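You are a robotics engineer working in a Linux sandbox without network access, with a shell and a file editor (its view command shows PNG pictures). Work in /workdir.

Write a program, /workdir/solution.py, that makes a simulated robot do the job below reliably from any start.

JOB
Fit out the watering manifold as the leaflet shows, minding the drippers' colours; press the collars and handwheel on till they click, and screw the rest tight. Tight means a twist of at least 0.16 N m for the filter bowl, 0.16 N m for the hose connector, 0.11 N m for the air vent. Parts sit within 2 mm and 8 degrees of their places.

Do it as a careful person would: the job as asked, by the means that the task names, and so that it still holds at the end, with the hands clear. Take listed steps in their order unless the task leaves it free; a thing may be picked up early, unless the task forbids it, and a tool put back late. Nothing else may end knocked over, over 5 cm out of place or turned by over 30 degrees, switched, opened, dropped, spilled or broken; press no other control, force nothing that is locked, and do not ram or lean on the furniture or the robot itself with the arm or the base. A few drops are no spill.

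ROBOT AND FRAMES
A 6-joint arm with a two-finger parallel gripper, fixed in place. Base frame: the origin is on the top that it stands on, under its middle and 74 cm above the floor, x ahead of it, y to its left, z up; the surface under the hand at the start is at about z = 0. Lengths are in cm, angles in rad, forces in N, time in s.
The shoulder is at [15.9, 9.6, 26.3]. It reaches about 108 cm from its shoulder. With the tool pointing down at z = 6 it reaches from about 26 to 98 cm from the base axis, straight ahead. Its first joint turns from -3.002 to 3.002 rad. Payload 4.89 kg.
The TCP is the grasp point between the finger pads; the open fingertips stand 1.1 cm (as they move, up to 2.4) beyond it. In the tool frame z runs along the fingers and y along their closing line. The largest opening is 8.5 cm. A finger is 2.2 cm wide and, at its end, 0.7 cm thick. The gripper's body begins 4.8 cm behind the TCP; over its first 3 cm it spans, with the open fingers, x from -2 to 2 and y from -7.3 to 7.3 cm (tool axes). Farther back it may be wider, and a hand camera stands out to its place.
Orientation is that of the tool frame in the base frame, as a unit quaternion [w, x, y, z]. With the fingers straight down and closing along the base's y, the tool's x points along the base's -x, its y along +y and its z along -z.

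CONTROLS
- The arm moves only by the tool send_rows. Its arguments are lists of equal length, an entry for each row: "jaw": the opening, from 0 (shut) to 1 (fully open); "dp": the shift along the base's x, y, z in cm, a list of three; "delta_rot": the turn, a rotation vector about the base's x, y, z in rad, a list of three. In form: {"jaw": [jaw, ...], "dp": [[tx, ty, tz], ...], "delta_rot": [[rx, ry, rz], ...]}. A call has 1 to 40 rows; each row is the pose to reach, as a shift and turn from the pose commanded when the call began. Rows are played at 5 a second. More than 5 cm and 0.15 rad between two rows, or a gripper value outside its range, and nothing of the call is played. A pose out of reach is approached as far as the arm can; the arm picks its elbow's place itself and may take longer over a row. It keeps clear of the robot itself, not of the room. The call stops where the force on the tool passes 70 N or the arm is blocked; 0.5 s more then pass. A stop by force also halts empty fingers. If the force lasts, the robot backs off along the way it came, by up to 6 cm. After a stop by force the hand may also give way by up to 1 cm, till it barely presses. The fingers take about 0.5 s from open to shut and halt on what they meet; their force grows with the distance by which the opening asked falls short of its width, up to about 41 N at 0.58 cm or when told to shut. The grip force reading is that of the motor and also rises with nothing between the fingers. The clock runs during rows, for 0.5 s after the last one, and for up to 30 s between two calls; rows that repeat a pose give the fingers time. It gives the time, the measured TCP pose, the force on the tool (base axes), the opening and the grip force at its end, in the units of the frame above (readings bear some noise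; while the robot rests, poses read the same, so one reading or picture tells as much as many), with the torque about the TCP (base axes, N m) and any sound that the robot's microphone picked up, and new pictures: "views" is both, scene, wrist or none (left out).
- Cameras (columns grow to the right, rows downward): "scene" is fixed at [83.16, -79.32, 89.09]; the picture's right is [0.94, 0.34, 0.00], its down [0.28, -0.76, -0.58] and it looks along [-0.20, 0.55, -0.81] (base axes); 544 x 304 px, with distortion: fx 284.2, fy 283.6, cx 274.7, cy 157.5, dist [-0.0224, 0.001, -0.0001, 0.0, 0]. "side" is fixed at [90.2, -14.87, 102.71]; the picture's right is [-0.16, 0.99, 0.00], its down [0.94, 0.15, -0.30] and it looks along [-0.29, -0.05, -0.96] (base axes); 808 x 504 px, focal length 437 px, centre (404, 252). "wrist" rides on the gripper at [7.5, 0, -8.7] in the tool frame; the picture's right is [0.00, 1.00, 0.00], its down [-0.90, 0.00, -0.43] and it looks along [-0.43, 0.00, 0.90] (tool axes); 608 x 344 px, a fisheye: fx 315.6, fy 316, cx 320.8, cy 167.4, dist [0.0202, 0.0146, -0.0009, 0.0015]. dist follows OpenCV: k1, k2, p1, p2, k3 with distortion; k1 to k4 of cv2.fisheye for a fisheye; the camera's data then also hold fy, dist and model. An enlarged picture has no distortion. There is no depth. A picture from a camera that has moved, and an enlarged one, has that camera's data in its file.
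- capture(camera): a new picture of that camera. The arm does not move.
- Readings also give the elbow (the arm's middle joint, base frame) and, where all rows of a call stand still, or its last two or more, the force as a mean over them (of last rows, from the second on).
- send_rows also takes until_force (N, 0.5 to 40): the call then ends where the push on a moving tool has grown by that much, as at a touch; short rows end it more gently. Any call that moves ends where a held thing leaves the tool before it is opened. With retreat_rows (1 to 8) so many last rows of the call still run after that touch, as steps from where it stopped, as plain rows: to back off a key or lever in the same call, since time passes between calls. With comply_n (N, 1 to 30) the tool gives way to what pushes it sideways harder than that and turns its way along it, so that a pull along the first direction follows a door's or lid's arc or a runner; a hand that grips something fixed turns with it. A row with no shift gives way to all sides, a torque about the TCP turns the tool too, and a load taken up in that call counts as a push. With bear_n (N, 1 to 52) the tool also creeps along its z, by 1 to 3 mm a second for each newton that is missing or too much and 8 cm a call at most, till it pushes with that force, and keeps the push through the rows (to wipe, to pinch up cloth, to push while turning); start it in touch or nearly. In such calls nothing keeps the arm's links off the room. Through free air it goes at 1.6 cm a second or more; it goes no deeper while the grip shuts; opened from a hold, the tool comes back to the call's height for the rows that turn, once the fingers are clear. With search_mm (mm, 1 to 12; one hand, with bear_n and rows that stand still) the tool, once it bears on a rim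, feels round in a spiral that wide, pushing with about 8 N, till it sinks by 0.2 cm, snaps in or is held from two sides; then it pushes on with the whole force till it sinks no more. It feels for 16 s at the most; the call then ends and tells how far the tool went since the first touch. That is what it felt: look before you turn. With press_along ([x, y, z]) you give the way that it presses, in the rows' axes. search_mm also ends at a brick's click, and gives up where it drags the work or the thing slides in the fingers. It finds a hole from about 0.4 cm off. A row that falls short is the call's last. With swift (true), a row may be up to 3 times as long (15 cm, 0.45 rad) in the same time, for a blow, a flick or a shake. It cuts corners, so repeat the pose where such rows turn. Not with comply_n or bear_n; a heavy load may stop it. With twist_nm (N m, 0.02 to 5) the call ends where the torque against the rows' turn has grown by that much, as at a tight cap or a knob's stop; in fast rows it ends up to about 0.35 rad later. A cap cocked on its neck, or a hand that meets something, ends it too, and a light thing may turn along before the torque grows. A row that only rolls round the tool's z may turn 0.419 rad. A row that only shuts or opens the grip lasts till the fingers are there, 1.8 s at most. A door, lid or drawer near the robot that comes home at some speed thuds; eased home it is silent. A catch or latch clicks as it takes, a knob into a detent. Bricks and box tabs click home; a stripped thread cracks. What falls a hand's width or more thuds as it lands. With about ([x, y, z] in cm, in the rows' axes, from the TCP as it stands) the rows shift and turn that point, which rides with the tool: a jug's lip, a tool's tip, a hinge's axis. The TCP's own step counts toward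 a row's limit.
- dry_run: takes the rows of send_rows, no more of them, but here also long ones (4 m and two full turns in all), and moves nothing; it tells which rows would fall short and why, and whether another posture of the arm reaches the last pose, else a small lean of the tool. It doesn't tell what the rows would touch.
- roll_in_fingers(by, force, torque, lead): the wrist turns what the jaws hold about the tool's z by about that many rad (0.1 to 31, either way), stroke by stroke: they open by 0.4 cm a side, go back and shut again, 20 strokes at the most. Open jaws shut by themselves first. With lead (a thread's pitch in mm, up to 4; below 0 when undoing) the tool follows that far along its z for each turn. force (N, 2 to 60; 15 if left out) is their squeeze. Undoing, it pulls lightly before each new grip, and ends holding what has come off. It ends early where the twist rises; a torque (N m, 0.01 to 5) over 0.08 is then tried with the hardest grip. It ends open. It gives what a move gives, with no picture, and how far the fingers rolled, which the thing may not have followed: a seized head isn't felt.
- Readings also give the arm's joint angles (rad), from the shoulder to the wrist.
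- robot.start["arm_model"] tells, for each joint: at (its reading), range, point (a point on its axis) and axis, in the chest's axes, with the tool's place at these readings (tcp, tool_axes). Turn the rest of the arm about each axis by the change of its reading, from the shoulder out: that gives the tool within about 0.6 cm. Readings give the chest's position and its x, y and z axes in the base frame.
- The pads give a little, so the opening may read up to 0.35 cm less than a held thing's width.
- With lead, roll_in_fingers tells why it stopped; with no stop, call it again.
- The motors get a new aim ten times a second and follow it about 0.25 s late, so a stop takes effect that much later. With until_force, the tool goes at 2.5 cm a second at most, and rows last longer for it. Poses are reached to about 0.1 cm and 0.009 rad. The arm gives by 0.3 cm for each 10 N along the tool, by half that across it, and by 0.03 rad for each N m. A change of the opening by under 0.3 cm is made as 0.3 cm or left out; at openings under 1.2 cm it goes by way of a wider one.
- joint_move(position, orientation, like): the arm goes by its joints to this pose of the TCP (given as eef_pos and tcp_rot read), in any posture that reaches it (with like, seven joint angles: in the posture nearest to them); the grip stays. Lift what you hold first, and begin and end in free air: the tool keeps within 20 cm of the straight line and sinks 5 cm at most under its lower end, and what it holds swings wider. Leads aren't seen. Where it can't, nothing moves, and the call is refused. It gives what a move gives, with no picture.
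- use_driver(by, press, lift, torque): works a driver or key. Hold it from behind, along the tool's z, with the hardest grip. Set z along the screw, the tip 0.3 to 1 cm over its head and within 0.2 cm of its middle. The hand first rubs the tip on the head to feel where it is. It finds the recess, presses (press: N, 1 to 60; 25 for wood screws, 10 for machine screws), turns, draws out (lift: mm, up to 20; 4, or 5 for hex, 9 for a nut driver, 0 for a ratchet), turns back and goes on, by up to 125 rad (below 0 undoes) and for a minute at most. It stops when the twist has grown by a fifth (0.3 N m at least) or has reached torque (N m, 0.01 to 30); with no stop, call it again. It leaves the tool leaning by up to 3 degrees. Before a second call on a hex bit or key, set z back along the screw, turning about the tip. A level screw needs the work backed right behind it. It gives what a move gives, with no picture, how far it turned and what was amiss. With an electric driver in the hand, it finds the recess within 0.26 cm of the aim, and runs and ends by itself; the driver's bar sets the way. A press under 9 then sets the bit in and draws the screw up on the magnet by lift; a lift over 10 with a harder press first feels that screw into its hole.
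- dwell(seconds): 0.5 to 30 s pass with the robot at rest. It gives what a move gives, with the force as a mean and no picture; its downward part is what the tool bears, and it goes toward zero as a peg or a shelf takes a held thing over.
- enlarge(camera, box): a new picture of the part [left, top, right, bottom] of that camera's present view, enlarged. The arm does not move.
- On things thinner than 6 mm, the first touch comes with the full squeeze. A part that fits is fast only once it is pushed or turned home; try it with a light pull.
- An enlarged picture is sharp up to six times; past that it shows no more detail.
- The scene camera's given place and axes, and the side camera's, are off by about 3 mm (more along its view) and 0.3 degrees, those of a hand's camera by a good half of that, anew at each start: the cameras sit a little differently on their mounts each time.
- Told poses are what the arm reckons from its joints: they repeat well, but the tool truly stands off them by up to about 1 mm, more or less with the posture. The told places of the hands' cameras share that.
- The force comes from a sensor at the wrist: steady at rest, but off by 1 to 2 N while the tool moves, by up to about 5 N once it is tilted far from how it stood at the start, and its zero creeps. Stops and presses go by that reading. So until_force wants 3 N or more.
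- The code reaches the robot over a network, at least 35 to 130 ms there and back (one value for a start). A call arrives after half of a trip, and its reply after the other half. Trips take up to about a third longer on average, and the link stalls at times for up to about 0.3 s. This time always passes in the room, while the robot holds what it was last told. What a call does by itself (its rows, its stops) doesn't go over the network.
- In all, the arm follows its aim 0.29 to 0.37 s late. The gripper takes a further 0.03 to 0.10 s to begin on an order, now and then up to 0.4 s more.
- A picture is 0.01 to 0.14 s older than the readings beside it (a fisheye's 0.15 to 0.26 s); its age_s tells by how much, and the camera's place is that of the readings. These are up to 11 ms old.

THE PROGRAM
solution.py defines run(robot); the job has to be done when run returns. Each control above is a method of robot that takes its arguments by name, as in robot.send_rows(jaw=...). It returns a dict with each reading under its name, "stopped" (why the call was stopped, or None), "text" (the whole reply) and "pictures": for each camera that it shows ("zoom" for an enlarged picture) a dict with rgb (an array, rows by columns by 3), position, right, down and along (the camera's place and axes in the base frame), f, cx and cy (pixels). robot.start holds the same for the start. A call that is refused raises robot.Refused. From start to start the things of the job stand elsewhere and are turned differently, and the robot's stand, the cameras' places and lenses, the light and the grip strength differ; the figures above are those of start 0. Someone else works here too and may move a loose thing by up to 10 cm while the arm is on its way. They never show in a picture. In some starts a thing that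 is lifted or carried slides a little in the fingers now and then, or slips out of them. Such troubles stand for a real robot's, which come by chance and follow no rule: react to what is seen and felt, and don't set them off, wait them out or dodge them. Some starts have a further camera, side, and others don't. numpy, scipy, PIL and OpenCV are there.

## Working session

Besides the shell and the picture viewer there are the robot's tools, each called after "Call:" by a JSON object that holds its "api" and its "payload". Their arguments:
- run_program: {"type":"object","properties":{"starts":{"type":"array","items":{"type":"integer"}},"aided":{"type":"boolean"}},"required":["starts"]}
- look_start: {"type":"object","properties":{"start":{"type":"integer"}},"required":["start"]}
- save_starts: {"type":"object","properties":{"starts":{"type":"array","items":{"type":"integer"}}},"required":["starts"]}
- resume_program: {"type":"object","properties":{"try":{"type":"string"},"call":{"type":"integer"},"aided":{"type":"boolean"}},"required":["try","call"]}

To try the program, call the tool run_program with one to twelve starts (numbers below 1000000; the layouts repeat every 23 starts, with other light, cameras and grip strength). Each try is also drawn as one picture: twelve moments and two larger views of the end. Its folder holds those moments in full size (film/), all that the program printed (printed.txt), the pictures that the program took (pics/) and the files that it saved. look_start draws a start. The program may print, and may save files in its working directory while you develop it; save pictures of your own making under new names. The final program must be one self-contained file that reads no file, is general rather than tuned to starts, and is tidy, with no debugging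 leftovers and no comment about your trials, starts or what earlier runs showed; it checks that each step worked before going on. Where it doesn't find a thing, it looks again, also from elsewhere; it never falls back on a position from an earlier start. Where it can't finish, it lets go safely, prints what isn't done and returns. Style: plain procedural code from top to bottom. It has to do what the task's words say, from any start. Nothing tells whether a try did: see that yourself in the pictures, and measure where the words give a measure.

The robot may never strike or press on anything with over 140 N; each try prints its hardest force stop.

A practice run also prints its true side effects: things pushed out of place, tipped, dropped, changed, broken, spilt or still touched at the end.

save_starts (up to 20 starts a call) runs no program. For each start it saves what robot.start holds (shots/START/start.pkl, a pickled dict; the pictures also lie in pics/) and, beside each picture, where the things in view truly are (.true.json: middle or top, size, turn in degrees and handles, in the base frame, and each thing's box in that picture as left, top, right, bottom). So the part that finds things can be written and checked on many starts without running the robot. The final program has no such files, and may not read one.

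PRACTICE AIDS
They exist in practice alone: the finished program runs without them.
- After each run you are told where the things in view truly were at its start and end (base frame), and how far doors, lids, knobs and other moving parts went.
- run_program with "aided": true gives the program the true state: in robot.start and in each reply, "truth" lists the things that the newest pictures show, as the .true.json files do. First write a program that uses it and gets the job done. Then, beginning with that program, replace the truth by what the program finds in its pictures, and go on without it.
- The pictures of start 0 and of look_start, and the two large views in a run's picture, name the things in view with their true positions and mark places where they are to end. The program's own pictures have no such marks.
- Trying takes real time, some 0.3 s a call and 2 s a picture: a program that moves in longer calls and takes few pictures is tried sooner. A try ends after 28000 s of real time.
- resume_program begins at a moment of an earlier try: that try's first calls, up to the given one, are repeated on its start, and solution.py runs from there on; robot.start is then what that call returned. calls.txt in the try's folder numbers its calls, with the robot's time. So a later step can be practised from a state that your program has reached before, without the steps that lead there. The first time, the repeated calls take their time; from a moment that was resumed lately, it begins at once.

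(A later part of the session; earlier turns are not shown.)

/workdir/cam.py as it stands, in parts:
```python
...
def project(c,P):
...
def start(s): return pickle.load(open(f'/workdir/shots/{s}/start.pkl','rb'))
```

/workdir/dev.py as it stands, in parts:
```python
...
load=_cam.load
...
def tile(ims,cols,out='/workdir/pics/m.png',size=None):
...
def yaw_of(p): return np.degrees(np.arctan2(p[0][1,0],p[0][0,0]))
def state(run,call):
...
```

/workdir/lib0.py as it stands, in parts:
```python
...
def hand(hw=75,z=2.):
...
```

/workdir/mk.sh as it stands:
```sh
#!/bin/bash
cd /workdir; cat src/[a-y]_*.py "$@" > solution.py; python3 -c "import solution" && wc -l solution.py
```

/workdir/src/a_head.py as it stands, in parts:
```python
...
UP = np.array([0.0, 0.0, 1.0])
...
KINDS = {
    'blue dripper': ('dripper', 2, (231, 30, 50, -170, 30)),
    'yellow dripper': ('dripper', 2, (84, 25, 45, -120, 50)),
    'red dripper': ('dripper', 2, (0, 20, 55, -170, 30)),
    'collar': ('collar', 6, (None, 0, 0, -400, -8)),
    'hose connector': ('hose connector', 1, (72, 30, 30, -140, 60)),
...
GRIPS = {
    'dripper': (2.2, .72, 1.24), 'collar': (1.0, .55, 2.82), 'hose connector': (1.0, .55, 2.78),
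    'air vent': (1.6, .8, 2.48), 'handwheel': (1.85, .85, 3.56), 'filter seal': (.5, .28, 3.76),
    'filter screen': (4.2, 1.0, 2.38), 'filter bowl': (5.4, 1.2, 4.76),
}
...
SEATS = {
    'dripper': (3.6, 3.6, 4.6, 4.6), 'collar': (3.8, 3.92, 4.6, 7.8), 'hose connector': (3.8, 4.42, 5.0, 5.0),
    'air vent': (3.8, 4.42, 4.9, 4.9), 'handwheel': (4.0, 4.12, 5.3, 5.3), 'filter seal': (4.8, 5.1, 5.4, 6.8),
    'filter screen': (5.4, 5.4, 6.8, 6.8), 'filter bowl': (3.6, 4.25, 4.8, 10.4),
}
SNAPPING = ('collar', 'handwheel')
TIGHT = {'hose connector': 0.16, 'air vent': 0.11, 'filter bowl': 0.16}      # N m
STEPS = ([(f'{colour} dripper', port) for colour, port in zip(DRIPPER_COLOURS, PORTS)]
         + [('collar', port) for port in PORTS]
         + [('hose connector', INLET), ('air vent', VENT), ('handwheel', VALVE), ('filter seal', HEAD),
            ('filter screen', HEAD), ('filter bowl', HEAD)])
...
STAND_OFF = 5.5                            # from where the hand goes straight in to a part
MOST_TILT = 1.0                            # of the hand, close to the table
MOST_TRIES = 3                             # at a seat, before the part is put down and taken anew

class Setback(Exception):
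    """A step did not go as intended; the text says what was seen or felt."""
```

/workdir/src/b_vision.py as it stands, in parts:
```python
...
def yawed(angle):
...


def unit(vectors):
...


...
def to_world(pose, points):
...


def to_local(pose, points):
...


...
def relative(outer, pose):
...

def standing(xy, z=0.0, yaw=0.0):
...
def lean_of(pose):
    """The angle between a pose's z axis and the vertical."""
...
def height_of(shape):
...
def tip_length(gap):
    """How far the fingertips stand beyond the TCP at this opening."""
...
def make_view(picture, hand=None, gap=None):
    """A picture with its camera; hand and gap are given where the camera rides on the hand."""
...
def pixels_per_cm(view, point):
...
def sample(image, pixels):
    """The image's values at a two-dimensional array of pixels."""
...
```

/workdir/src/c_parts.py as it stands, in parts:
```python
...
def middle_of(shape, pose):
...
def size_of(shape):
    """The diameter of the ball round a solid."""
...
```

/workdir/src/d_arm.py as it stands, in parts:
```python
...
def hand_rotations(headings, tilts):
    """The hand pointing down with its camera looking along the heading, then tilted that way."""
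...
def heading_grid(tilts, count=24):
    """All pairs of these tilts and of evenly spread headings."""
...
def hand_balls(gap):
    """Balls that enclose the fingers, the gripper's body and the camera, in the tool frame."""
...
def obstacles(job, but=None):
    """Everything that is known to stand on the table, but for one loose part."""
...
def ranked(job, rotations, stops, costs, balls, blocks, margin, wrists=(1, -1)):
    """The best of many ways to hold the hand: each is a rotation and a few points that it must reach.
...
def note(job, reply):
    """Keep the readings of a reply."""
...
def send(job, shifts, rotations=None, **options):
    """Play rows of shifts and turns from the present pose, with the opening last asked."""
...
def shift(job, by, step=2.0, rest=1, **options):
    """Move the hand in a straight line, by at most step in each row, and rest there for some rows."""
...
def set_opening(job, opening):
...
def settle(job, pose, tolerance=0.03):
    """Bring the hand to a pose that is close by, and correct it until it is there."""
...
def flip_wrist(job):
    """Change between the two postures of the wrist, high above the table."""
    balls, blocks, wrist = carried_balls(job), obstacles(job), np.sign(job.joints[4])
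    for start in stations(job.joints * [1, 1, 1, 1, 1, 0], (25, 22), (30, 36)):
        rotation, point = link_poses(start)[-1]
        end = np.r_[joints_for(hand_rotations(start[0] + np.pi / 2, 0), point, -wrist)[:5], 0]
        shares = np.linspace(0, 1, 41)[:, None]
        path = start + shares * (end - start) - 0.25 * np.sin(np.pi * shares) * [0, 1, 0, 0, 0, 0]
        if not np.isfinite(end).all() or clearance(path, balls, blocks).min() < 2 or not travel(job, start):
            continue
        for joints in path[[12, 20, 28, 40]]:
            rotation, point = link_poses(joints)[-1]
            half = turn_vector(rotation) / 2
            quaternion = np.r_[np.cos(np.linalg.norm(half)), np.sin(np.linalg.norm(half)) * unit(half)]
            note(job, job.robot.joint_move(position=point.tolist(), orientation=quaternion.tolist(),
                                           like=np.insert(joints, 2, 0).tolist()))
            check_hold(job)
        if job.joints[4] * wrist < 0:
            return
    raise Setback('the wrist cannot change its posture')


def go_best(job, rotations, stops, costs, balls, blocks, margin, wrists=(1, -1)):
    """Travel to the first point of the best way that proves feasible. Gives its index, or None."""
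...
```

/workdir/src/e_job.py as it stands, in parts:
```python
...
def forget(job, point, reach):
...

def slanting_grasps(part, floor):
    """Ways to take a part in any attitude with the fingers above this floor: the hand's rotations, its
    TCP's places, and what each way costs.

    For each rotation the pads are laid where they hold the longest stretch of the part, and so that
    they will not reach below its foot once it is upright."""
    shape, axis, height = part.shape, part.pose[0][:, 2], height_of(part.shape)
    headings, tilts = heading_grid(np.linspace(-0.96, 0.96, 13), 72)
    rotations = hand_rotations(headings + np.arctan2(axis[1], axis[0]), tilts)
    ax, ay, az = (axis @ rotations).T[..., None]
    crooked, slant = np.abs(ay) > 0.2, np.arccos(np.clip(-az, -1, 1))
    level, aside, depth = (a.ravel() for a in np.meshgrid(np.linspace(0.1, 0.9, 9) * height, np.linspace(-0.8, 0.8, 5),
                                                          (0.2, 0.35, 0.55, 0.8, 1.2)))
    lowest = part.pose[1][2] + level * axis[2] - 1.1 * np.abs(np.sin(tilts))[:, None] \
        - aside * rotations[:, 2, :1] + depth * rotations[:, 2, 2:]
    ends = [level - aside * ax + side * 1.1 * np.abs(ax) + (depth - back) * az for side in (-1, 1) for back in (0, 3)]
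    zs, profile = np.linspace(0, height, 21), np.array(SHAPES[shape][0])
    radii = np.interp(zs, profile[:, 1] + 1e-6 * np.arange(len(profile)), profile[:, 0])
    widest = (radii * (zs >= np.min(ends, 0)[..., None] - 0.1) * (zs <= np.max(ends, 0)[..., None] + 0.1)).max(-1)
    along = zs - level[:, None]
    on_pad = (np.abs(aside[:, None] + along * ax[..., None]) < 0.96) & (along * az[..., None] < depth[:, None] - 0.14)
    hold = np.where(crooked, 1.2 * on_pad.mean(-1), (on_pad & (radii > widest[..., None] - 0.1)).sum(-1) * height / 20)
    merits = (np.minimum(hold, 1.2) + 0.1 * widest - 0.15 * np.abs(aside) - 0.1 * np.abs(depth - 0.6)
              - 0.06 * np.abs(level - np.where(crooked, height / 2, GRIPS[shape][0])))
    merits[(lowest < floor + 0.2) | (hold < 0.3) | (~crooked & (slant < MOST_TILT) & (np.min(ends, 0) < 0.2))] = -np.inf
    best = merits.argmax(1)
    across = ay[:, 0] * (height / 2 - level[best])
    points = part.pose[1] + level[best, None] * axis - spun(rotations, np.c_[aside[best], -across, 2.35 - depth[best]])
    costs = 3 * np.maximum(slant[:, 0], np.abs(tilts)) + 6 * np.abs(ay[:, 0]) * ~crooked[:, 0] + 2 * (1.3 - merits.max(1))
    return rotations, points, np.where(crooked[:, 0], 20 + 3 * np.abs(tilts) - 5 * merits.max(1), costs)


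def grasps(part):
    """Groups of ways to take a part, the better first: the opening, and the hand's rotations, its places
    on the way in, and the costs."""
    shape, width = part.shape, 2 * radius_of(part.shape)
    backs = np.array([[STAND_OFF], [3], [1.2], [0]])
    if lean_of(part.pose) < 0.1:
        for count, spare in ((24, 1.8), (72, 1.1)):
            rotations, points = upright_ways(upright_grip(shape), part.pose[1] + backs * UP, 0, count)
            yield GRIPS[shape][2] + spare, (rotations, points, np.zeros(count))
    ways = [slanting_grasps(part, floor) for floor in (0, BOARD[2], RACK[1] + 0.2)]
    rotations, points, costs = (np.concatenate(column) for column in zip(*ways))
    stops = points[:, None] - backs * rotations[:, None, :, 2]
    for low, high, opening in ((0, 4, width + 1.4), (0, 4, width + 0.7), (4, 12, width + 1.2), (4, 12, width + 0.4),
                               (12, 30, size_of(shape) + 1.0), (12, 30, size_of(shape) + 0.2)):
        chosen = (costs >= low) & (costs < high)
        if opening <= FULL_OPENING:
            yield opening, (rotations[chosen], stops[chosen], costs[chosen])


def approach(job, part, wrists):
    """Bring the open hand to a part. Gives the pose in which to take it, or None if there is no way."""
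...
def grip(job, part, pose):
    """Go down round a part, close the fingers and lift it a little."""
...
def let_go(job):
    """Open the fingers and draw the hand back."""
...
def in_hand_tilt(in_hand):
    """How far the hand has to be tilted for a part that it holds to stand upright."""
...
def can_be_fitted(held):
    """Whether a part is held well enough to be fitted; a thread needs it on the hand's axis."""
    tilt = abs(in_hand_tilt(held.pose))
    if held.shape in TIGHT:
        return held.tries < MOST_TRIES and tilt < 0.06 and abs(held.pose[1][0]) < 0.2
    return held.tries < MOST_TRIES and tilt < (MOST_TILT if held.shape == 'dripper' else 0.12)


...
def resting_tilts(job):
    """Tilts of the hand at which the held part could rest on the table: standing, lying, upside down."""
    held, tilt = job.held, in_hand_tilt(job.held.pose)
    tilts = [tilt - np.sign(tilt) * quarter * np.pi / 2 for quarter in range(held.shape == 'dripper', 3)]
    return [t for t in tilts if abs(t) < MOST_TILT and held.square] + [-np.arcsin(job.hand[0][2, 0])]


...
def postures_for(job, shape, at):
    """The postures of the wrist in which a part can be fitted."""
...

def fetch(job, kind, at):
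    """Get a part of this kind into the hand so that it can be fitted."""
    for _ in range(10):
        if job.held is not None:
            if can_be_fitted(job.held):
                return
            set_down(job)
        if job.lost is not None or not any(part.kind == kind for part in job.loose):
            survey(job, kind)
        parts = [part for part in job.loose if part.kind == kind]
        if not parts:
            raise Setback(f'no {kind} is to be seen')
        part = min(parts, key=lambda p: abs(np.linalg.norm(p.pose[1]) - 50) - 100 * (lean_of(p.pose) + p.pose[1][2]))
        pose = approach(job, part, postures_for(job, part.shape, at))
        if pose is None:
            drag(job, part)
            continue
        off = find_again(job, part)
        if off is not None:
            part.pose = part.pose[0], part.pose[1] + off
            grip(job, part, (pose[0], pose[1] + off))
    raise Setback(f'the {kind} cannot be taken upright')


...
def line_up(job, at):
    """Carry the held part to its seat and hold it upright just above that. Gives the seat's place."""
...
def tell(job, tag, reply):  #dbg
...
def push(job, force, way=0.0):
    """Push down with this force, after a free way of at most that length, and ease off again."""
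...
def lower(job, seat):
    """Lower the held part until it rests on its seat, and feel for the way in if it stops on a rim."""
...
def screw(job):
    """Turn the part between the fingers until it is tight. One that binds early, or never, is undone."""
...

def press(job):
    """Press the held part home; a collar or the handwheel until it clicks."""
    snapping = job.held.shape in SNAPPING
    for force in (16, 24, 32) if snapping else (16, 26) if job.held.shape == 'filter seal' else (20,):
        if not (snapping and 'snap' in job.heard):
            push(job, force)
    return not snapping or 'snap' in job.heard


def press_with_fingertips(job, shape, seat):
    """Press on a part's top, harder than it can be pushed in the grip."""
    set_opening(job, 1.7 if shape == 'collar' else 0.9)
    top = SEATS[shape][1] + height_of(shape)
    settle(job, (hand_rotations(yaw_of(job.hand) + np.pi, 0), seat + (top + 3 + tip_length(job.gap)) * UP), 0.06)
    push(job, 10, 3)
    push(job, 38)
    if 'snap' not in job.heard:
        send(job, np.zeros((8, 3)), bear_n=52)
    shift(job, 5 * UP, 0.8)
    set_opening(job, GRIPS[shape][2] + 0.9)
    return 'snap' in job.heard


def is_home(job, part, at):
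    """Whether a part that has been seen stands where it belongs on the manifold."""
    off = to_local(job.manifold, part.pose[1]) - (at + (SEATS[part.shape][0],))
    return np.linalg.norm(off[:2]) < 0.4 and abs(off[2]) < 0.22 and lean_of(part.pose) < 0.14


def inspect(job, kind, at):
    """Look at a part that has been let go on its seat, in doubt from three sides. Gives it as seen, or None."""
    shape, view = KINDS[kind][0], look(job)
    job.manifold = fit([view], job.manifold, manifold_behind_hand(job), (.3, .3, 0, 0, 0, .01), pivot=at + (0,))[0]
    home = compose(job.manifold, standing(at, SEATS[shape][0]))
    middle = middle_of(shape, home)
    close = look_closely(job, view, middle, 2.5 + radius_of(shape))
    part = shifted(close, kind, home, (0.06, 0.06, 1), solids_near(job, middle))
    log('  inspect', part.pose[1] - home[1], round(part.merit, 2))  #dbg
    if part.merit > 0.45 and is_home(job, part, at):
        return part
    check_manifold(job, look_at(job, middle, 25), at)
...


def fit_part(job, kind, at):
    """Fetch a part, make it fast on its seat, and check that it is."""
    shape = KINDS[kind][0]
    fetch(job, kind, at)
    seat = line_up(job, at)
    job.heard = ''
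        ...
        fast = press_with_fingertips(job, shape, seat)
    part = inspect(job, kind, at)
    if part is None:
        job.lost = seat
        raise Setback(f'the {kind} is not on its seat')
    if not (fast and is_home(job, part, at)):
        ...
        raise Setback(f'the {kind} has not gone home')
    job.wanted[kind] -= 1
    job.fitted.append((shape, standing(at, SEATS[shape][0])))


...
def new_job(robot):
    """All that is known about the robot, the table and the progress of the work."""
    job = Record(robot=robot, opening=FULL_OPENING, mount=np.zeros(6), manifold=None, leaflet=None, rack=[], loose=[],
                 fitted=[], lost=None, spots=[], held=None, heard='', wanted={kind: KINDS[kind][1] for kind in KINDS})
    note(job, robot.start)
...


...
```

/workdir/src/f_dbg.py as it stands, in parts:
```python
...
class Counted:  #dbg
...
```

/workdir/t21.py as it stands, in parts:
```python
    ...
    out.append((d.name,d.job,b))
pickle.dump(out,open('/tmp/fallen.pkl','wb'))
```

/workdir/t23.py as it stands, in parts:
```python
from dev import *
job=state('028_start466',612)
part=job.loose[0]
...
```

```bash
cd /workdir && python3 - <<'E'
p='src/e_job.py'; s=open(p).read()
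def rep(a,b,cnt=1):
    global s
    assert s.count(a)>=1,a
    s=s.replace(a,b)
rep("headings, tilts = heading_grid(np.linspace(-0.96, 0.96, 13), 72)","headings, tilts = heading_grid([t for t in 0.16 * np.arange(-8, 9) if abs(t) < most_tilt(shape)], 72)")
rep("np.linspace(-0.8, 0.8, 5),\n                                                          (0.2, 0.35, 0.55, 0.8, 1.2)))","np.linspace(-0.75, 0.75, 7),\n                                                          (0.2, 0.3, 0.4, 0.55, 0.8, 1.2)))")
rep("""    merits[(lowest < floor + 0.2) | (hold < 0.3) | (~crooked & (slant < MOST_TILT) & (np.min(ends, 0) < 0.2))] = -np.inf
""","""    rightable = ~crooked & (slant < most_tilt(shape) - 0.03)
    merits[(lowest < floor + 0.2) | (hold < 0.3) | (rightable & (np.min(ends, 0) < 0.2 + (shape == 'dripper')))] = -np.inf
""")
rep("""6 * np.abs(ay[:, 0]) * ~crooked[:, 0] + 2 * (1.3 - merits.max(1))
    return rotations, points, np.where(crooked[:, 0], 20 + 3 * np.abs(tilts) - 5 * merits.max(1), costs)""",
"""6 * np.abs(ay[:, 0]) + 2 * (1.4 - merits.max(1)) + 8 * ~rightable[:, 0]
    return rotations, points, np.where(crooked[:, 0], 40 + 3 * np.abs(tilts) - 5 * merits.max(1), costs)""")
rep("""((0, 4, width + 1.4), (0, 4, width + 0.7), (4, 12, width + 1.2), (4, 12, width + 0.4),
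                               (12, 30, size_of(shape) + 1.0), (12, 30, size_of(shape) + 0.2)):""",
"""((-1, 8, width + 1.4), (-1, 8, width + 0.7), (8, 25, width + 1.2), (8, 25, width + 0.4),
                               (25, 50, size_of(shape) + 1.0), (25, 50, size_of(shape) + 0.2)):""")
rep('''def slanting_grasps(part, floor):''','''def most_tilt(shape):
    """How far the hand can be tilted while it holds a part upright on the table."""
    return 1.35 if height_of(shape) >= 5 else 1.0


def slanting_grasps(part, floor):''')
rep("tilt < (MOST_TILT if held.shape == 'dripper' else 0.12)","tilt < (most_tilt(held.shape) if held.shape == 'dripper' else 0.12)")
rep("if abs(t) < MOST_TILT and held.square]","if abs(t) < most_tilt(held.shape) and held.square]")

rep('''def fetch(job, kind, at):
    """Get a part of this kind into the hand so that it can be fitted."""
    for _ in range(10):
        if job.held is not None:
            if can_be_fitted(job.held):
                return
''','''def is_seated(job, part, at, slack=0.0):
    """Whether a part that has been seen stands at its home on the manifold, or at most slack above it."""
    off = to_local(job.manifold, part.pose[1]) - (at + (SEATS[part.shape][0],))
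    return np.linalg.norm(off[:2]) < 0.4 and -0.22 < off[2] < 0.22 + slack and lean_of(part.pose) < 0.14 + 0.2 * slack


def fetch(job, kind, at):
    """Get a part of this kind into the hand so that it can be fitted, unless one lies on the seat and
    only wants pressing home."""
    for _ in range(10):
        if job.held is not None:
            if can_be_fitted(job.held):
                return
''')
rep('''        pose = approach(job, part, postures_for(job, part.shape, at))
''','''        if part.shape not in TIGHT and is_seated(job, part, at, 0.3) and job.presses < 2:
            return job.loose.remove(part)
        pose = approach(job, part, postures_for(job, part.shape, at))
''')
rep("            return job.loose.remove(part)\n","            return forget(job, middle_of(part.shape, part.pose), 0.1)\n")

a=s.index('def press(job):'); b=s.index('def inspect(job, kind, at):')
s=s[:a]+'''def press(job):
    """Press the held part home; a collar or the handwheel until it clicks."""
    shape = job.held.shape
    for force in PRESSING[shape][0]:
        if not (shape in SNAPPING and 'snap' in job.heard):
            push(job, force)
    return shape not in SNAPPING or 'snap' in job.heard


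def press_with_fingertips(job, shape, at):
    """Press on the top of a part that lies on its seat, if need be harder than it can be pushed in the grip."""
    forces, opening = PRESSING[shape]
    job.presses += 1
    top = SEATS[shape][1] + height_of(shape) + tip_length(opening)
    rotations = hand_rotations(np.linspace(-np.pi, np.pi, 24, endpoint=False) + yaw_of(job.manifold), 0)
    stops = np.tile(to_world(job.manifold, [at + (top + 3.5,), at + (top - 0.3,)]), (24, 1, 1))
    index = go_best(job, rotations, stops, np.zeros(24), hand_balls(opening), obstacles(job), 0)
    if index is None:
        raise Setback(f'there is no free way to the {shape}')
    set_opening(job, opening)
    settle(job, (rotations[index], stops[index, 0]))
    push(job, 10, 3.5)
    push(job, forces[-1] + 4)
    if shape in SNAPPING and 'snap' not in job.heard:
        tell(job, 'bear', send(job, np.zeros((8, 3)), bear_n=52))  #dbg
    shift(job, 5 * UP, 0.8)
    set_opening(job, GRIPS[shape][2] + 0.9)
    return shape not in SNAPPING or 'snap' in job.heard


'''+s[b:]
rep("        tell(job, 'bear', send(job, np.zeros((8, 3)), bear_n=52))  #dbg\n","        reply = send(job, np.zeros((8, 3)), bear_n=52)\n        tell(job, 'bear', reply)  #dbg\n")
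rep("is_home(job, part, at)","is_seated(job, part, at)")
a=s.index("    shape = KINDS[kind][0]\n    fetch(job, kind, at)"); b=s.index("    part = inspect(job, kind, at)")
s=s[:a]+'''    shape, fast = KINDS[kind][0], False
    fetch(job, kind, at)
    job.heard = ''
    if job.held is not None:
        lower(job, line_up(job, at))
        fast = screw(job) if shape in TIGHT else press(job)
        let_go(job)
    if not fast and shape not in TIGHT:
        fast = press_with_fingertips(job, shape, at)
'''+s[b:]
rep("        job.lost = seat\n","        job.lost = to_world(job.manifold, at + (0,))\n")
rep("    job.wanted[kind] -= 1\n","    job.wanted[kind], job.presses = job.wanted[kind] - 1, 0\n")
rep("held=None, heard='', wanted","held=None, heard='', presses=0,\n                 wanted")
open(p,'w').write(s)

p='src/a_head.py'; s=open(p).read()
rep("MOST_TILT = 1.0                            # of the hand, close to the table\n","")
rep("SNAPPING = ('collar', 'handwheel')\n","""# For each shape that is pressed home: the forces to try, and the opening that sets the fingertips on its top.
PRESSING = {
    'dripper': ((20,), 0), 'collar': ((16, 24, 32), 1.7), 'handwheel': ((16, 24, 32), 1.5),
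    'filter seal': ((16, 26), 2.7), 'filter screen': ((20,), 1.5),
}
SNAPPING = ('collar', 'handwheel')
""")
open(p,'w').write(s)

p='src/d_arm.py'; s=open(p).read()
rep("        for joints in path[[12, 20, 28, 40]]:\n","        for joints in (path[k] for k in (6, 12, 20, 28, 34, 40) if abs(path[k, 4]) > 0.2):\n")
open(p,'w').write(s)
E
grep -n MOST_TILT src/*.py; ./mk.sh; sed -i "s/^job=state('028_start466',612)/job=state('028_start466',612)/" t23.py
cat > t22.py <<'E'
from dev import *
out=pickle.load(open('/tmp/fallen.pkl','rb'))
j=state('028_start466',612); out.append(('bowl',j,j.loose[0]))
for name,job,part in out:
    if name!='bowl': job.fitted=[(KINDS[k][0],standing(at,SEATS[KINDS[k][0]][0])) for k,at in STEPS[:[k for k,_ in STEPS].index(part.kind)+(3 if part.kind=='collar' else 0)]]
    job.loose=[p for p in job.loose if np.linalg.norm(middle_of(p.shape,p.pose)-middle_of(part.shape,part.pose))>2]
    blocks=obstacles(job); t=time.time(); res='NONE'
    for n,(opening,(rotations,stops,costs)) in enumerate(grasps(part)):
        r=ranked(job,rotations,stops,costs,hand_balls(opening),blocks,0.05)
        if r:
            k=r[0][0]; ax=part.pose[0][:,2]@rotations[k]
            ih=relative((rotations[k],stops[k,-1]),part.pose)
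            res=f'tier {n} n={len(r)} cost {costs[k]:.1f} open {opening:.1f} tilt {np.pi-lean_of((rotations[k],0)):.2f} inhand {in_hand_tilt(ih):.2f} foot {ih[1].round(2)}'
            break
    print(name,part.kind,'lean %.2f'%lean_of(part.pose),to_local(job.manifold,middle_of(part.shape,part.pose)).round(1),res,'%.1fs'%(time.time()-t))
E
python3 t22.py
```

```text
1850 solution.py
466/0 blue dripper lean 1.13 [-9.5  8.4  1.3] tier 2 n=16 cost 13.1 open 2.9 tilt 0.32 inhand 1.45 foot [2.5  0.17 2.11] 0.6s
466/1 collar lean 1.57 [-2.9  0.9  2.5] tier 2 n=140 cost 12.4 open 4.0 tilt 0.16 inhand -1.41 foot [-0.95  0.    1.95] 0.8s
466/2 hose connector lean 1.90 [-19.3   8.7   1.2] tier 0 n=9 cost 4.0 open 4.2 tilt 0.96 inhand 0.94 foot [1.22 0.   2.76] 0.5s
466/4 handwheel lean 1.08 [ 6.2 -0.1  2.7] tier 3 n=12 cost 12.2 open 4.0 tilt 0.00 inhand 1.08 foot [ 1.54 -0.1   2.63] 0.8s
466/5 filter seal lean 0.52 [-4.8  4.6  4.1] tier 0 n=360 cost 3.8 open 5.2 tilt 0.32 inhand -0.17 foot [-0.84  0.07  2.59] 1.2s
466/6 filter screen lean 1.57 [ 1.1 -1.   2.3] tier 4 n=4 cost 33.9 open 6.6 tilt 0.16 inhand -0.16 foot [-0.  -2.5  1.8] 2.0s
466/8 collar lean 3.14 [-1.9  1.4  1.9] tier 2 n=6 cost 18.7 open 4.0 tilt 0.16 inhand -2.98 foot [0.7  0.   1.73] 1.6s
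466/9 yellow dripper lean 1.70 [-17.2   5.7   0.8] tier 2 n=121 cost 13.0 open 2.9 tilt 0.16 inhand 1.54 foot [2.52 0.   2.14] 0.6s
466/10 collar lean 1.57 [-13.   26.3   1.4] tier 0 n=10 cost 4.0 open 4.2 tilt 0.64 inhand -0.93 foot [-1.14 -0.07  2.62] 0.5s
466/11 red dripper lean 1.70 [8.6 0.3 1.8] NONE 1.4s
467/0 blue dripper lean 1.69 [-4.5  0.5  1.9] tier 3 n=22 cost 15.9 open 2.1 tilt 0.32 inhand -2.01 foot [-1.9  -0.    1.25] 0.7s
467/1 collar lean 1.58 [-17.2  -2.4   1.4] tier 2 n=153 cost 12.4 open 4.0 tilt 0.16 inhand -1.42 foot [-0.95 -0.    1.94] 0.8s
467/2 hose connector lean 1.89 [-19.9  -2.8   1.2] tier 0 n=3 cost 4.1 open 4.2 tilt 0.96 inhand 0.93 foot [ 1.11 -0.    2.74] 0.4s
467/6 filter screen lean 1.57 [6.1 0.2 2.3] NONE 2.5s
467/8 collar lean 1.57 [-22.6 -15.6   1.4] tier 0 n=15 cost 3.4 open 4.2 tilt 0.80 inhand 0.77 foot [ 1.   -0.    2.83] 0.5s
467/9 yellow dripper lean 1.69 [-22.8   3.3   0.8] tier 0 n=8 cost 5.1 open 3.1 tilt 0.96 inhand 0.73 foot [ 1.21 -0.    4.25] 0.4s
467/10 collar lean 0.03 [20.3 -9.8  0.8] tier 0 n=23 cost 0.0 open 4.6 tilt 0.00 inhand 0.00 foot [0.   0.   2.81] 0.0s
467/11 red dripper lean 1.70 [-6.9 -0.4  1.8] tier 4 n=78 cost 33.7 open 5.3 tilt 0.00 inhand -2.20 foot [-0.29  2.06  1.59] 1.3s
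469/0 blue dripper lean 1.69 [-9.5  0.7  1.9] tier 2 n=16 cost 16.4 open 2.9 tilt 0.32 inhand -2.01 foot [-1.9  -0.18  1.25] 0.6s
469/1 collar lean 1.57 [-16.6  10.    1.4] tier 2 n=4 cost 14.8 open 4.0 tilt 0.64 inhand -2.21 foot [-0.77 -0.    1.23] 0.5s
469/2 hose connector lean 1.90 [3.4 8.7 1.2] tier 3 n=4 cost 14.5 open 3.2 tilt 0.16 inhand -1.74 foot [-0.14 -0.33  1.98] 0.6s
469/4 handwheel lean 3.14 [ 9.3 -9.9  1.3] tier 2 n=1237 cost 15.2 open 4.8 tilt 0.96 inhand 2.18 foot [-0.04 -0.    1.41] 3.1s
469/5 filter seal lean 0.52 [10.  -7.6  2.2] tier 0 n=54 cost 4.9 open 5.2 tilt 0.16 inhand 0.66 foot [1.19 0.05 2.61] 0.6s
469/6 filter screen lean 1.57 [ 2.8 -0.1  2.3] tier 4 n=72 cost 33.4 open 6.6 tilt 0.00 inhand -1.57 foot [-0.43 -2.46  1.8 ] 1.9s
469/8 collar lean 0.00 [  5.1 -11.1   0.8] tier 0 n=23 cost 0.0 open 4.6 tilt 0.00 inhand -0.00 foot [0.   0.   2.81] 0.0s
469/9 yellow dripper lean 1.70 [-6.4 -1.   1.8] tier 4 n=4 cost 33.7 open 5.3 tilt 0.00 inhand -2.56 foot [-0.15 -2.08  1.58] 1.2s
469/10 collar lean 1.57 [-16.6  10.    1.4] tier 2 n=4 cost 14.8 open 4.0 tilt 0.64 inhand -2.21 foot [-0.77  0.    1.23] 0.5s
469/11 red dripper lean 1.69 [-19.9 -10.    0.8] tier 2 n=115 cost 13.0 open 2.9 tilt 0.16 inhand -1.53 foot [-2.52  0.    2.15] 0.6s
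bowl filter bowl lean 0.00 [35.   8.9  3.9] NONE 0.8s
```

```bash
cd /workdir && sed -i 's/\[:12\]:/[:60:4]:/' t23.py && python3 t23.py | cut -c1-330
```

```text
[ 0.564 -0.17  -1.576 -1.645] tilt 0.7999999999999998 z [ 0.693  0.186 -0.697] x [-0.673 -0.18  -0.717] [103.238 -32.504   6.679] 0.4397057241892683 [(0, 15, 'block', 4, np.float64(-1.6), array([21.2,  5.2,  8.3]))]
[ 0.564 -0.17  -1.576 -1.645] tilt 0.7999999999999998 z [ 0.693  0.186 -0.697] x [0.673 0.18  0.717] [103.238 -32.504   6.679] 0.4397057241892683 [(0, 32, 'block', 4, np.float64(-1.6), array([21.2,  5.2,  8.3]))]
[ 0.73   0.372 -1.059 -1.751] tilt 0.96 z [ 0.77   0.28  -0.574] x [-0.539 -0.196 -0.819] [103.1   -32.674   6.457] 0.4119516971786302 [(0, 15, 'block', 4, np.float64(-1.8), array([21. ,  4.3,  7.7])), (4, 0, 'block', 49, np.float64(0.9), array([  9.3, -14.1,  13.4]))]
[-0.191 -1.78  -1.752 -1.448] tilt 0.6399999999999997 z [ 0.597  0.    -0.802] x [-0.802  0.    -0.597] [103.411 -32.169   6.869] 0.43845262584945105 [(0, 15, 'block', 4, np.float64(-1.8), array([20.3,  6. , 11.3]))]
[-0.191 -1.78  -1.752 -1.448] tilt 0.6399999999999997 z [ 0.597  0.    -0.802] x [0.802 0.    0.597] [103.411 -32.169   6.869] 0.43845262584945105 [(0, 32, 'block', 4, np.float64(-1.8), array([20.3,  6. , 11.3]))]
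[ 0.328 -0.126 -1.562 -1.865] tilt 0.96 z [ 0.791  0.212 -0.574] x [-0.554 -0.148 -0.819] [103.061 -32.551   6.457] 0.49755384281374826 [(0, 15, 'block', 4, np.float64(-1.9), array([20.9,  4.9,  7.7])), (4, 0, 'block', 49, np.float64(1.0), array([  8.2, -13.2,  12.9]))]
[ 0.104 -0.706 -2.049 -1.679] tilt 0.7999999999999998 z [ 0.706  0.125 -0.697] x [0.686 0.121 0.717] [103.214 -32.394   6.679] 0.5081497443850133 [(0, 32, 'block', 4, np.float64(-2.0), array([20.6,  5.1,  9.2]))]
[ 0.104 -0.706 -2.049 -1.679] tilt 0.7999999999999998 z [ 0.706  0.125 -0.697] x [-0.686 -0.121 -0.717] [103.214 -32.394   6.679] 0.5081497443850133 [(0, 15, 'block', 4, np.float64(-2.0), array([20.6,  5.1,  9.2]))]
[ 0.016 -0.61  -2.091 -1.929] tilt 0.96 z [ 0.807  0.142 -0.574] x [0.565 0.1   0.819] [103.033 -32.425   6.457] 0.5629433452828697 [(0, 32, 'block', 4, np.float64(-2.1), array([20.3,  4.7,  8.4])), (4, 0, 'block', 64, np.float64(0.4), array([  6.4, -13. ,  13.1]))]
[-0.739 -1.795 -2.235 -1.602] tilt 0.7999999999999998 z [ 0.717  0.    -0.697] x [-0.697  0.    -0.717] [103.194 -32.169   6.679] 0.5969505796017267 [(0, 15, 'block', 4, np.float64(-2.2), array([20.6,  6.3,  9.2]))]
[-0.739 -1.795 -2.235 -1.602] tilt 0.7999999999999998 z [ 0.717  0.    -0.697] x [0.697 0.    0.717] [103.194 -32.169   6.679] 0.5969505796017267 [(0, 32, 'block', 4, np.float64(-2.2), array([20.6,  6.3,  9.2]))]
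[-0.351 -1.249 -2.245 -1.665] tilt 0.7999999999999998 z [ 0.715  0.063 -0.697] x [0.694 0.061 0.717] [103.199 -32.282   6.679] 0.5592296002178713 [(0, 32, 'block', 4, np.float64(-2.2), array([20.6,  5.7,  9.2]))]
[-0.719 -2.33  -1.652 -2.049] tilt 0.6399999999999997 z [ 0.595 -0.052 -0.802] x [ 0.799 -0.07   0.597] [103.415 -32.076   6.869] 0.469454024733517 [(0, 32, 'block', 4, np.float64(-2.3), array([20.3,  6.6, 11.3]))]
[-0.719 -2.33  -1.652 -2.049] tilt 0.6399999999999997 z [ 0.595 -0.052 -0.802] x [-0.799  0.07  -0.597] [103.415 -32.076   6.869] 0.469454024733517 [(0, 15, 'block', 4, np.float64(-2.3), array([20.3,  6.6, 11.3]))]
[-0.861 -2.34  -2.172 -1.938] tilt 0.7999999999999998 z [ 0.715 -0.063 -0.697] x [-0.694  0.061 -0.717] [103.199 -32.057   6.679] 0.6232533032201208 [(0, 14, 'block', 4, np.float64(-2.3), array([20.4,  6.7, 11.4]))]
```

```bash
cd /workdir && cat > exp/hand.py <<'E'


def run(robot):
    robot = Counted(robot)
    job = new_job(robot)
    cam = make_view(robot.start['pictures']['scene'])
    eye = cam.pose[1]
    d = unit((eye - job.hand[1]) * [1, 1, 0])
    out = []
    point = job.hand[1] + [10, 0, 5]
    way = unit(eye - point)
    for roll in (0, np.pi / 2):
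        z = unit(-UP - way * (-UP @ way)); x = way; R = np.c_[x, np.cross(z, x), z] @ yawed(roll)
        if R[:, 0] @ job.hand[0][:, 0] < 0 and roll == 0: R = R @ yawed(np.pi)
        try:
            settle(job, (R, point), 0.3)
        except Setback as e:
            print(e)
        for gap in (8.5, 5.9, 3.0, 0):
            set_opening(job, gap); note(job, robot.dwell(seconds=0.5))
            c = project(cam, to_world(job.hand, (0, 0, -7))); h = 14 * pixels_per_cm(cam, job.hand[1])
            r = robot.enlarge(camera='scene', box=[int(max(c[0] - h, 0)), int(max(c[1] - h, 0)), int(c[0] + h), int(c[1] + h)])
            out.append((dict(r['pictures']['zoom']), job.hand, job.gap))
    pickle.dump(out, open('hand.pkl', 'wb'))
E
./mk.sh exp/hand.py; python3 - <<'E'
import pickle
for s in range(23):
    p=pickle.load(open(f'/workdir/shots/{s}/start.pkl','rb')); c=p['pictures']['scene']; print(s,c['position'],p['eef_pos'],c['f'],c['rgb'].shape)
E
```

```text
1874 solution.py
0 [ 83.16 -79.32  89.09] [41.61, -17.23, 30.78] 284.2 (304, 544, 3)
1 [ 40.17 -46.39  89.19] [24.17, 54.69, 26.76] 289.8 (304, 544, 3)
2 [  78.66 -110.72  111.09] [26.18, -45.79, 29.91] 407.2 (304, 544, 3)
3 [  77.89 -105.79   68.99] [33.64, -49.04, 29.12] 344.3 (304, 544, 3)
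4 [  83.63 -102.3    66.55] [33.0, -31.92, 33.73] 363.9 (304, 544, 3)
5 [161.49 -13.19  92.16] [55.19, 1.97, 34.54] 407.2 (304, 544, 3)
6 [  73.86 -102.09   73.57] [44.34, -15.23, 28.82] 333.1 (304, 544, 3)
7 [  77.52 -107.04  115.66] [40.67, -14.64, 31.3] 402.4 (304, 544, 3)
8 [ 28.31 -52.05  86.13] [46.56, 43.34, 35.24] 303.4 (304, 544, 3)
9 [  95.   -110.27  107.98] [44.5, -32.92, 25.68] 407.2 (304, 544, 3)
10 [ 74.69 -77.48  99.69] [52.25, -4.14, 33.2] 407.2 (304, 544, 3)
11 [ 38.26 -38.2   92.13] [36.26, 27.44, 25.17] 401.8 (304, 544, 3)
12 [87.67 11.32 84.41] [58.45, -15.95, 32.04] 294.5 (304, 544, 3)
13 [  68.63 -150.97  125.94] [47.35, -31.77, 27.73] 407.2 (304, 544, 3)
14 [  82.42 -124.52   97.92] [58.54, 7.46, 31.36] 407.2 (304, 544, 3)
15 [60.62 73.95 70.17] [50.64, -4.9, 30.5] 356.2 (304, 544, 3)
16 [-5.000e-02 -3.471e+01  8.540e+01] [60.75, 8.26, 32.95] 338.3 (304, 544, 3)
17 [ 85.32 -95.73  77.08] [64.02, 4.11, 35.59] 307.5 (304, 544, 3)
18 [ 82.2  -33.82  79.24] [60.09, 11.98, 34.55] 300.3 (304, 544, 3)
19 [ 45.11 -55.67  70.39] [42.87, 38.52, 33.49] 320.2 (304, 544, 3)
20 [ 75.58 -87.4   92.71] [38.81, -19.95, 25.79] 317.2 (304, 544, 3)
21 [-32.12 104.98  84.3 ] [42.72, 21.78, 26.93] 407.2 (304, 544, 3)
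22 [52.34 67.93 79.77] [51.45, -14.71, 25.45] 400.6 (304, 544, 3)
```

Call:
{"api": "run_program", "payload": {"starts": [18]}}

```text
start 18: the program ran to its end; ended at 29 s after 26 calls; force stops 0; side effects: none; picture: runs/029_start18/film.png
truly, at the start (base frame, cm): watering manifold middle [36.8, 5.1, 3.4], turned -50.0 degrees; blue dripper middle [26.1, 41.5, 2.7], turned -42.0 degrees; yellow dripper middle [22.9, 44.3, 2.7], turned -42.0 degrees; red dripper middle [19.8, 47.1, 2.7], turned -42.0 degrees; red dripper middle [22.7, 50.4, 2.7], turned -42.0 degrees; blue dripper middle [29.0, 44.7, 2.7], turned -42.0 degrees; yellow dripper middle [25.9, 47.6, 2.7], turned -42.0 degrees; filter seal middle [35.4, -17.0, 0.4], turned -44.0 degrees; filter screen middle [55.3, 2.8, 2.5], turned -58.0 degrees; locking collar middle [-5.8, 23.8, 0.8], turned -9.0 degrees; locking collar middle [19.6, 28.6, 0.8], turned -61.0 degrees; locking collar middle [11.8, 19.9, 0.8], turned -73.0 degrees; locking collar middle [1.5, 36.7, 0.8], turned -12.0 degrees; locking collar middle [3.2, 26.3, 0.8], turned -15.0 degrees; locking collar middle [20.0, 36.1, 0.8], turned -41.0 degrees; filter bowl middle [63.4, -7.4, 3.9], turned -84.0 degrees
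truly, at the end (base frame, cm): watering manifold middle [36.8, 5.1, 3.4], turned -50.0 degrees; blue dripper middle [26.1, 41.5, 2.7], turned -42.0 degrees; yellow dripper middle [22.9, 44.3, 2.7], turned -42.0 degrees; red dripper middle [19.8, 47.1, 2.7], turned -42.0 degrees; red dripper middle [22.7, 50.4, 2.7], turned -42.0 degrees; blue dripper middle [29.0, 44.7, 2.7], turned -42.0 degrees; yellow dripper middle [25.9, 47.6, 2.7], turned -42.0 degrees; filter seal middle [35.4, -17.0, 0.4], turned -44.0 degrees; filter screen middle [55.3, 2.8, 2.5], turned -58.0 degrees; locking collar middle [-5.8, 23.8, 0.8], turned -9.0 degrees; locking collar middle [19.6, 28.6, 0.8], turned -61.0 degrees; locking collar middle [11.8, 19.9, 0.8], turned -73.0 degrees; locking collar middle [1.5, 36.7, 0.8], turned -12.0 degrees; locking collar middle [3.2, 26.3, 0.8], turned -15.0 degrees; locking collar middle [20.0, 36.1, 0.8], turned -41.0 degrees; filter bowl middle [63.4, -7.4, 3.9], turned -84.0 degrees
```

```bash
cd /workdir && cat > t24.py <<'E'
from dev import *
ims=[]
for pic,hand,gap in pickle.load(open('runs/029_start18/hand.pkl','rb')):
    v=make_view(pic); k=400/v.size[0]
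    im=cv2.resize(v.rgb[...,::-1],(400,400),interpolation=cv2.INTER_AREA).copy(); im=(255*(im/255.)**0.6).astype(np.uint8)
    ky=400/v.size[1]
    for b in hand_balls(gap):
        p=to_world(hand,b[:3]); c=(project(v,p)+.5)*[k,ky]
        cv2.circle(im,tuple(int(x) for x in c),max(1,int(b[3]*pixels_per_cm(v,p)*k)),(0,255,255),1,cv2.LINE_AA)
    ims.append(im)
tile(ims,4)
E
python3 t24.py
```

```text
(no output)
```

View /workdir/pics/m.png

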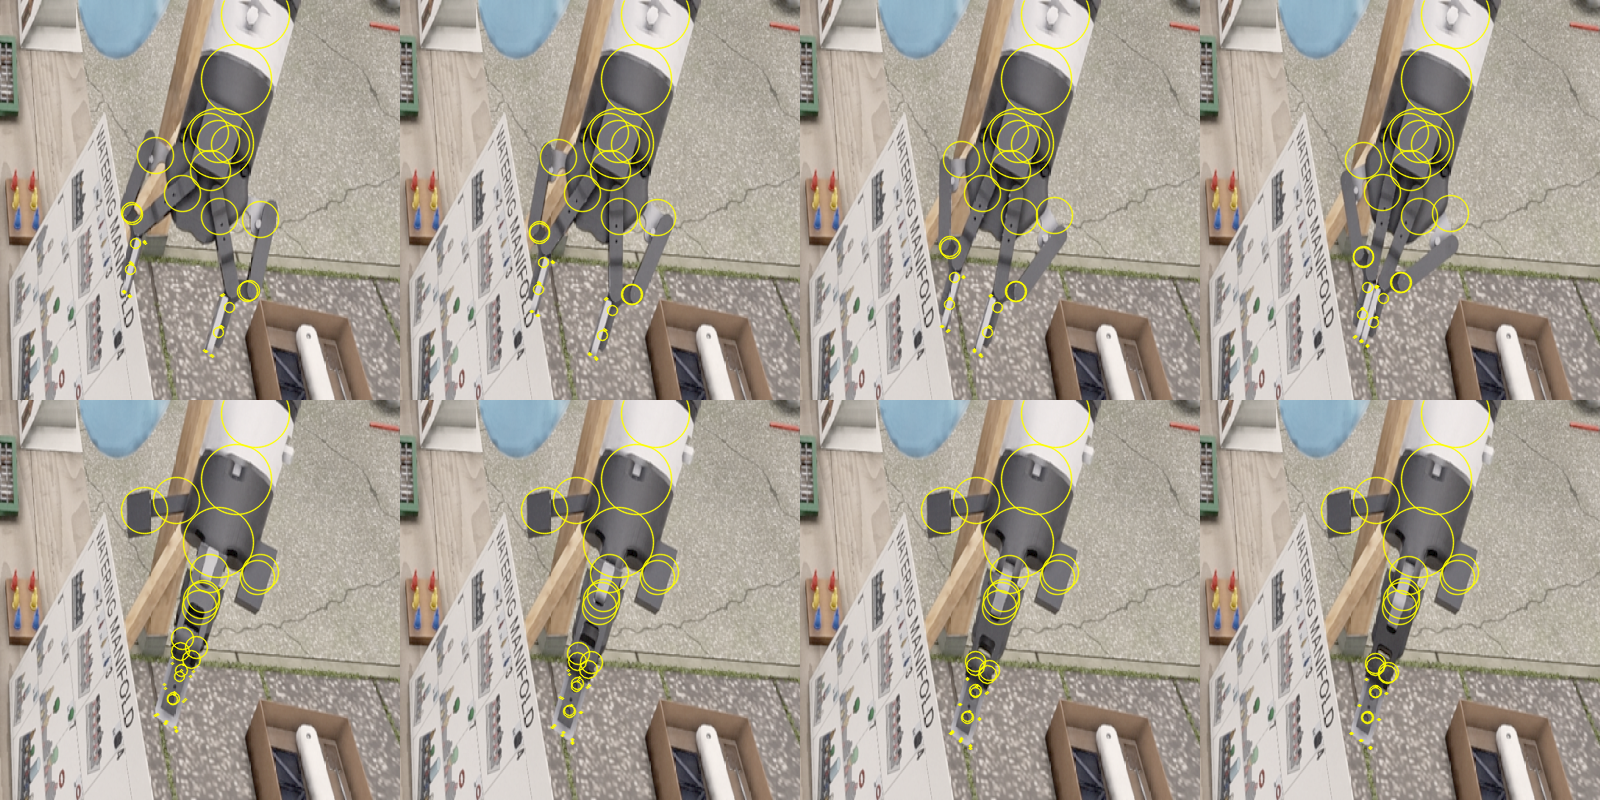

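```bash
cd /workdir && cat > t24.py <<'E'
from dev import *
ims=[]; S=22
for n,(pic,hand,gap) in enumerate(pickle.load(open('runs/029_start18/hand.pkl','rb'))):
    if n in (5,6,7): continue
    v=make_view(pic); a,z=np.meshgrid(np.arange(-10,10,1/S),np.arange(-16,4,1/S))
    P=np.dstack([0*a,a,z]) if n<4 else np.dstack([a,0*a,z])
    im=sample(v.rgb,project(v,to_world(hand,P)))[...,::-1]; im=np.ascontiguousarray((255*(im/255.)**0.6).astype(np.uint8))
    for t in range(0,20,2):
        cv2.line(im,(t*S,0),(t*S,8),(0,0,255),1); cv2.line(im,(0,t*S),(8,t*S),(0,0,255),1)
        for u in range(0,20,2): cv2.circle(im,(t*S,u*S),1,(0,0,255),-1)
    for b in hand_balls(gap):
        cv2.circle(im,(int((b[1 if n<4 else 0]+10)*S),int((b[2]+16)*S)),max(1,int(b[3]*S)),(0,255,255),1,cv2.LINE_AA)
    ims.append(im)
tile(ims,3)
E
python3 t24.py
```

```text
(no output)
```

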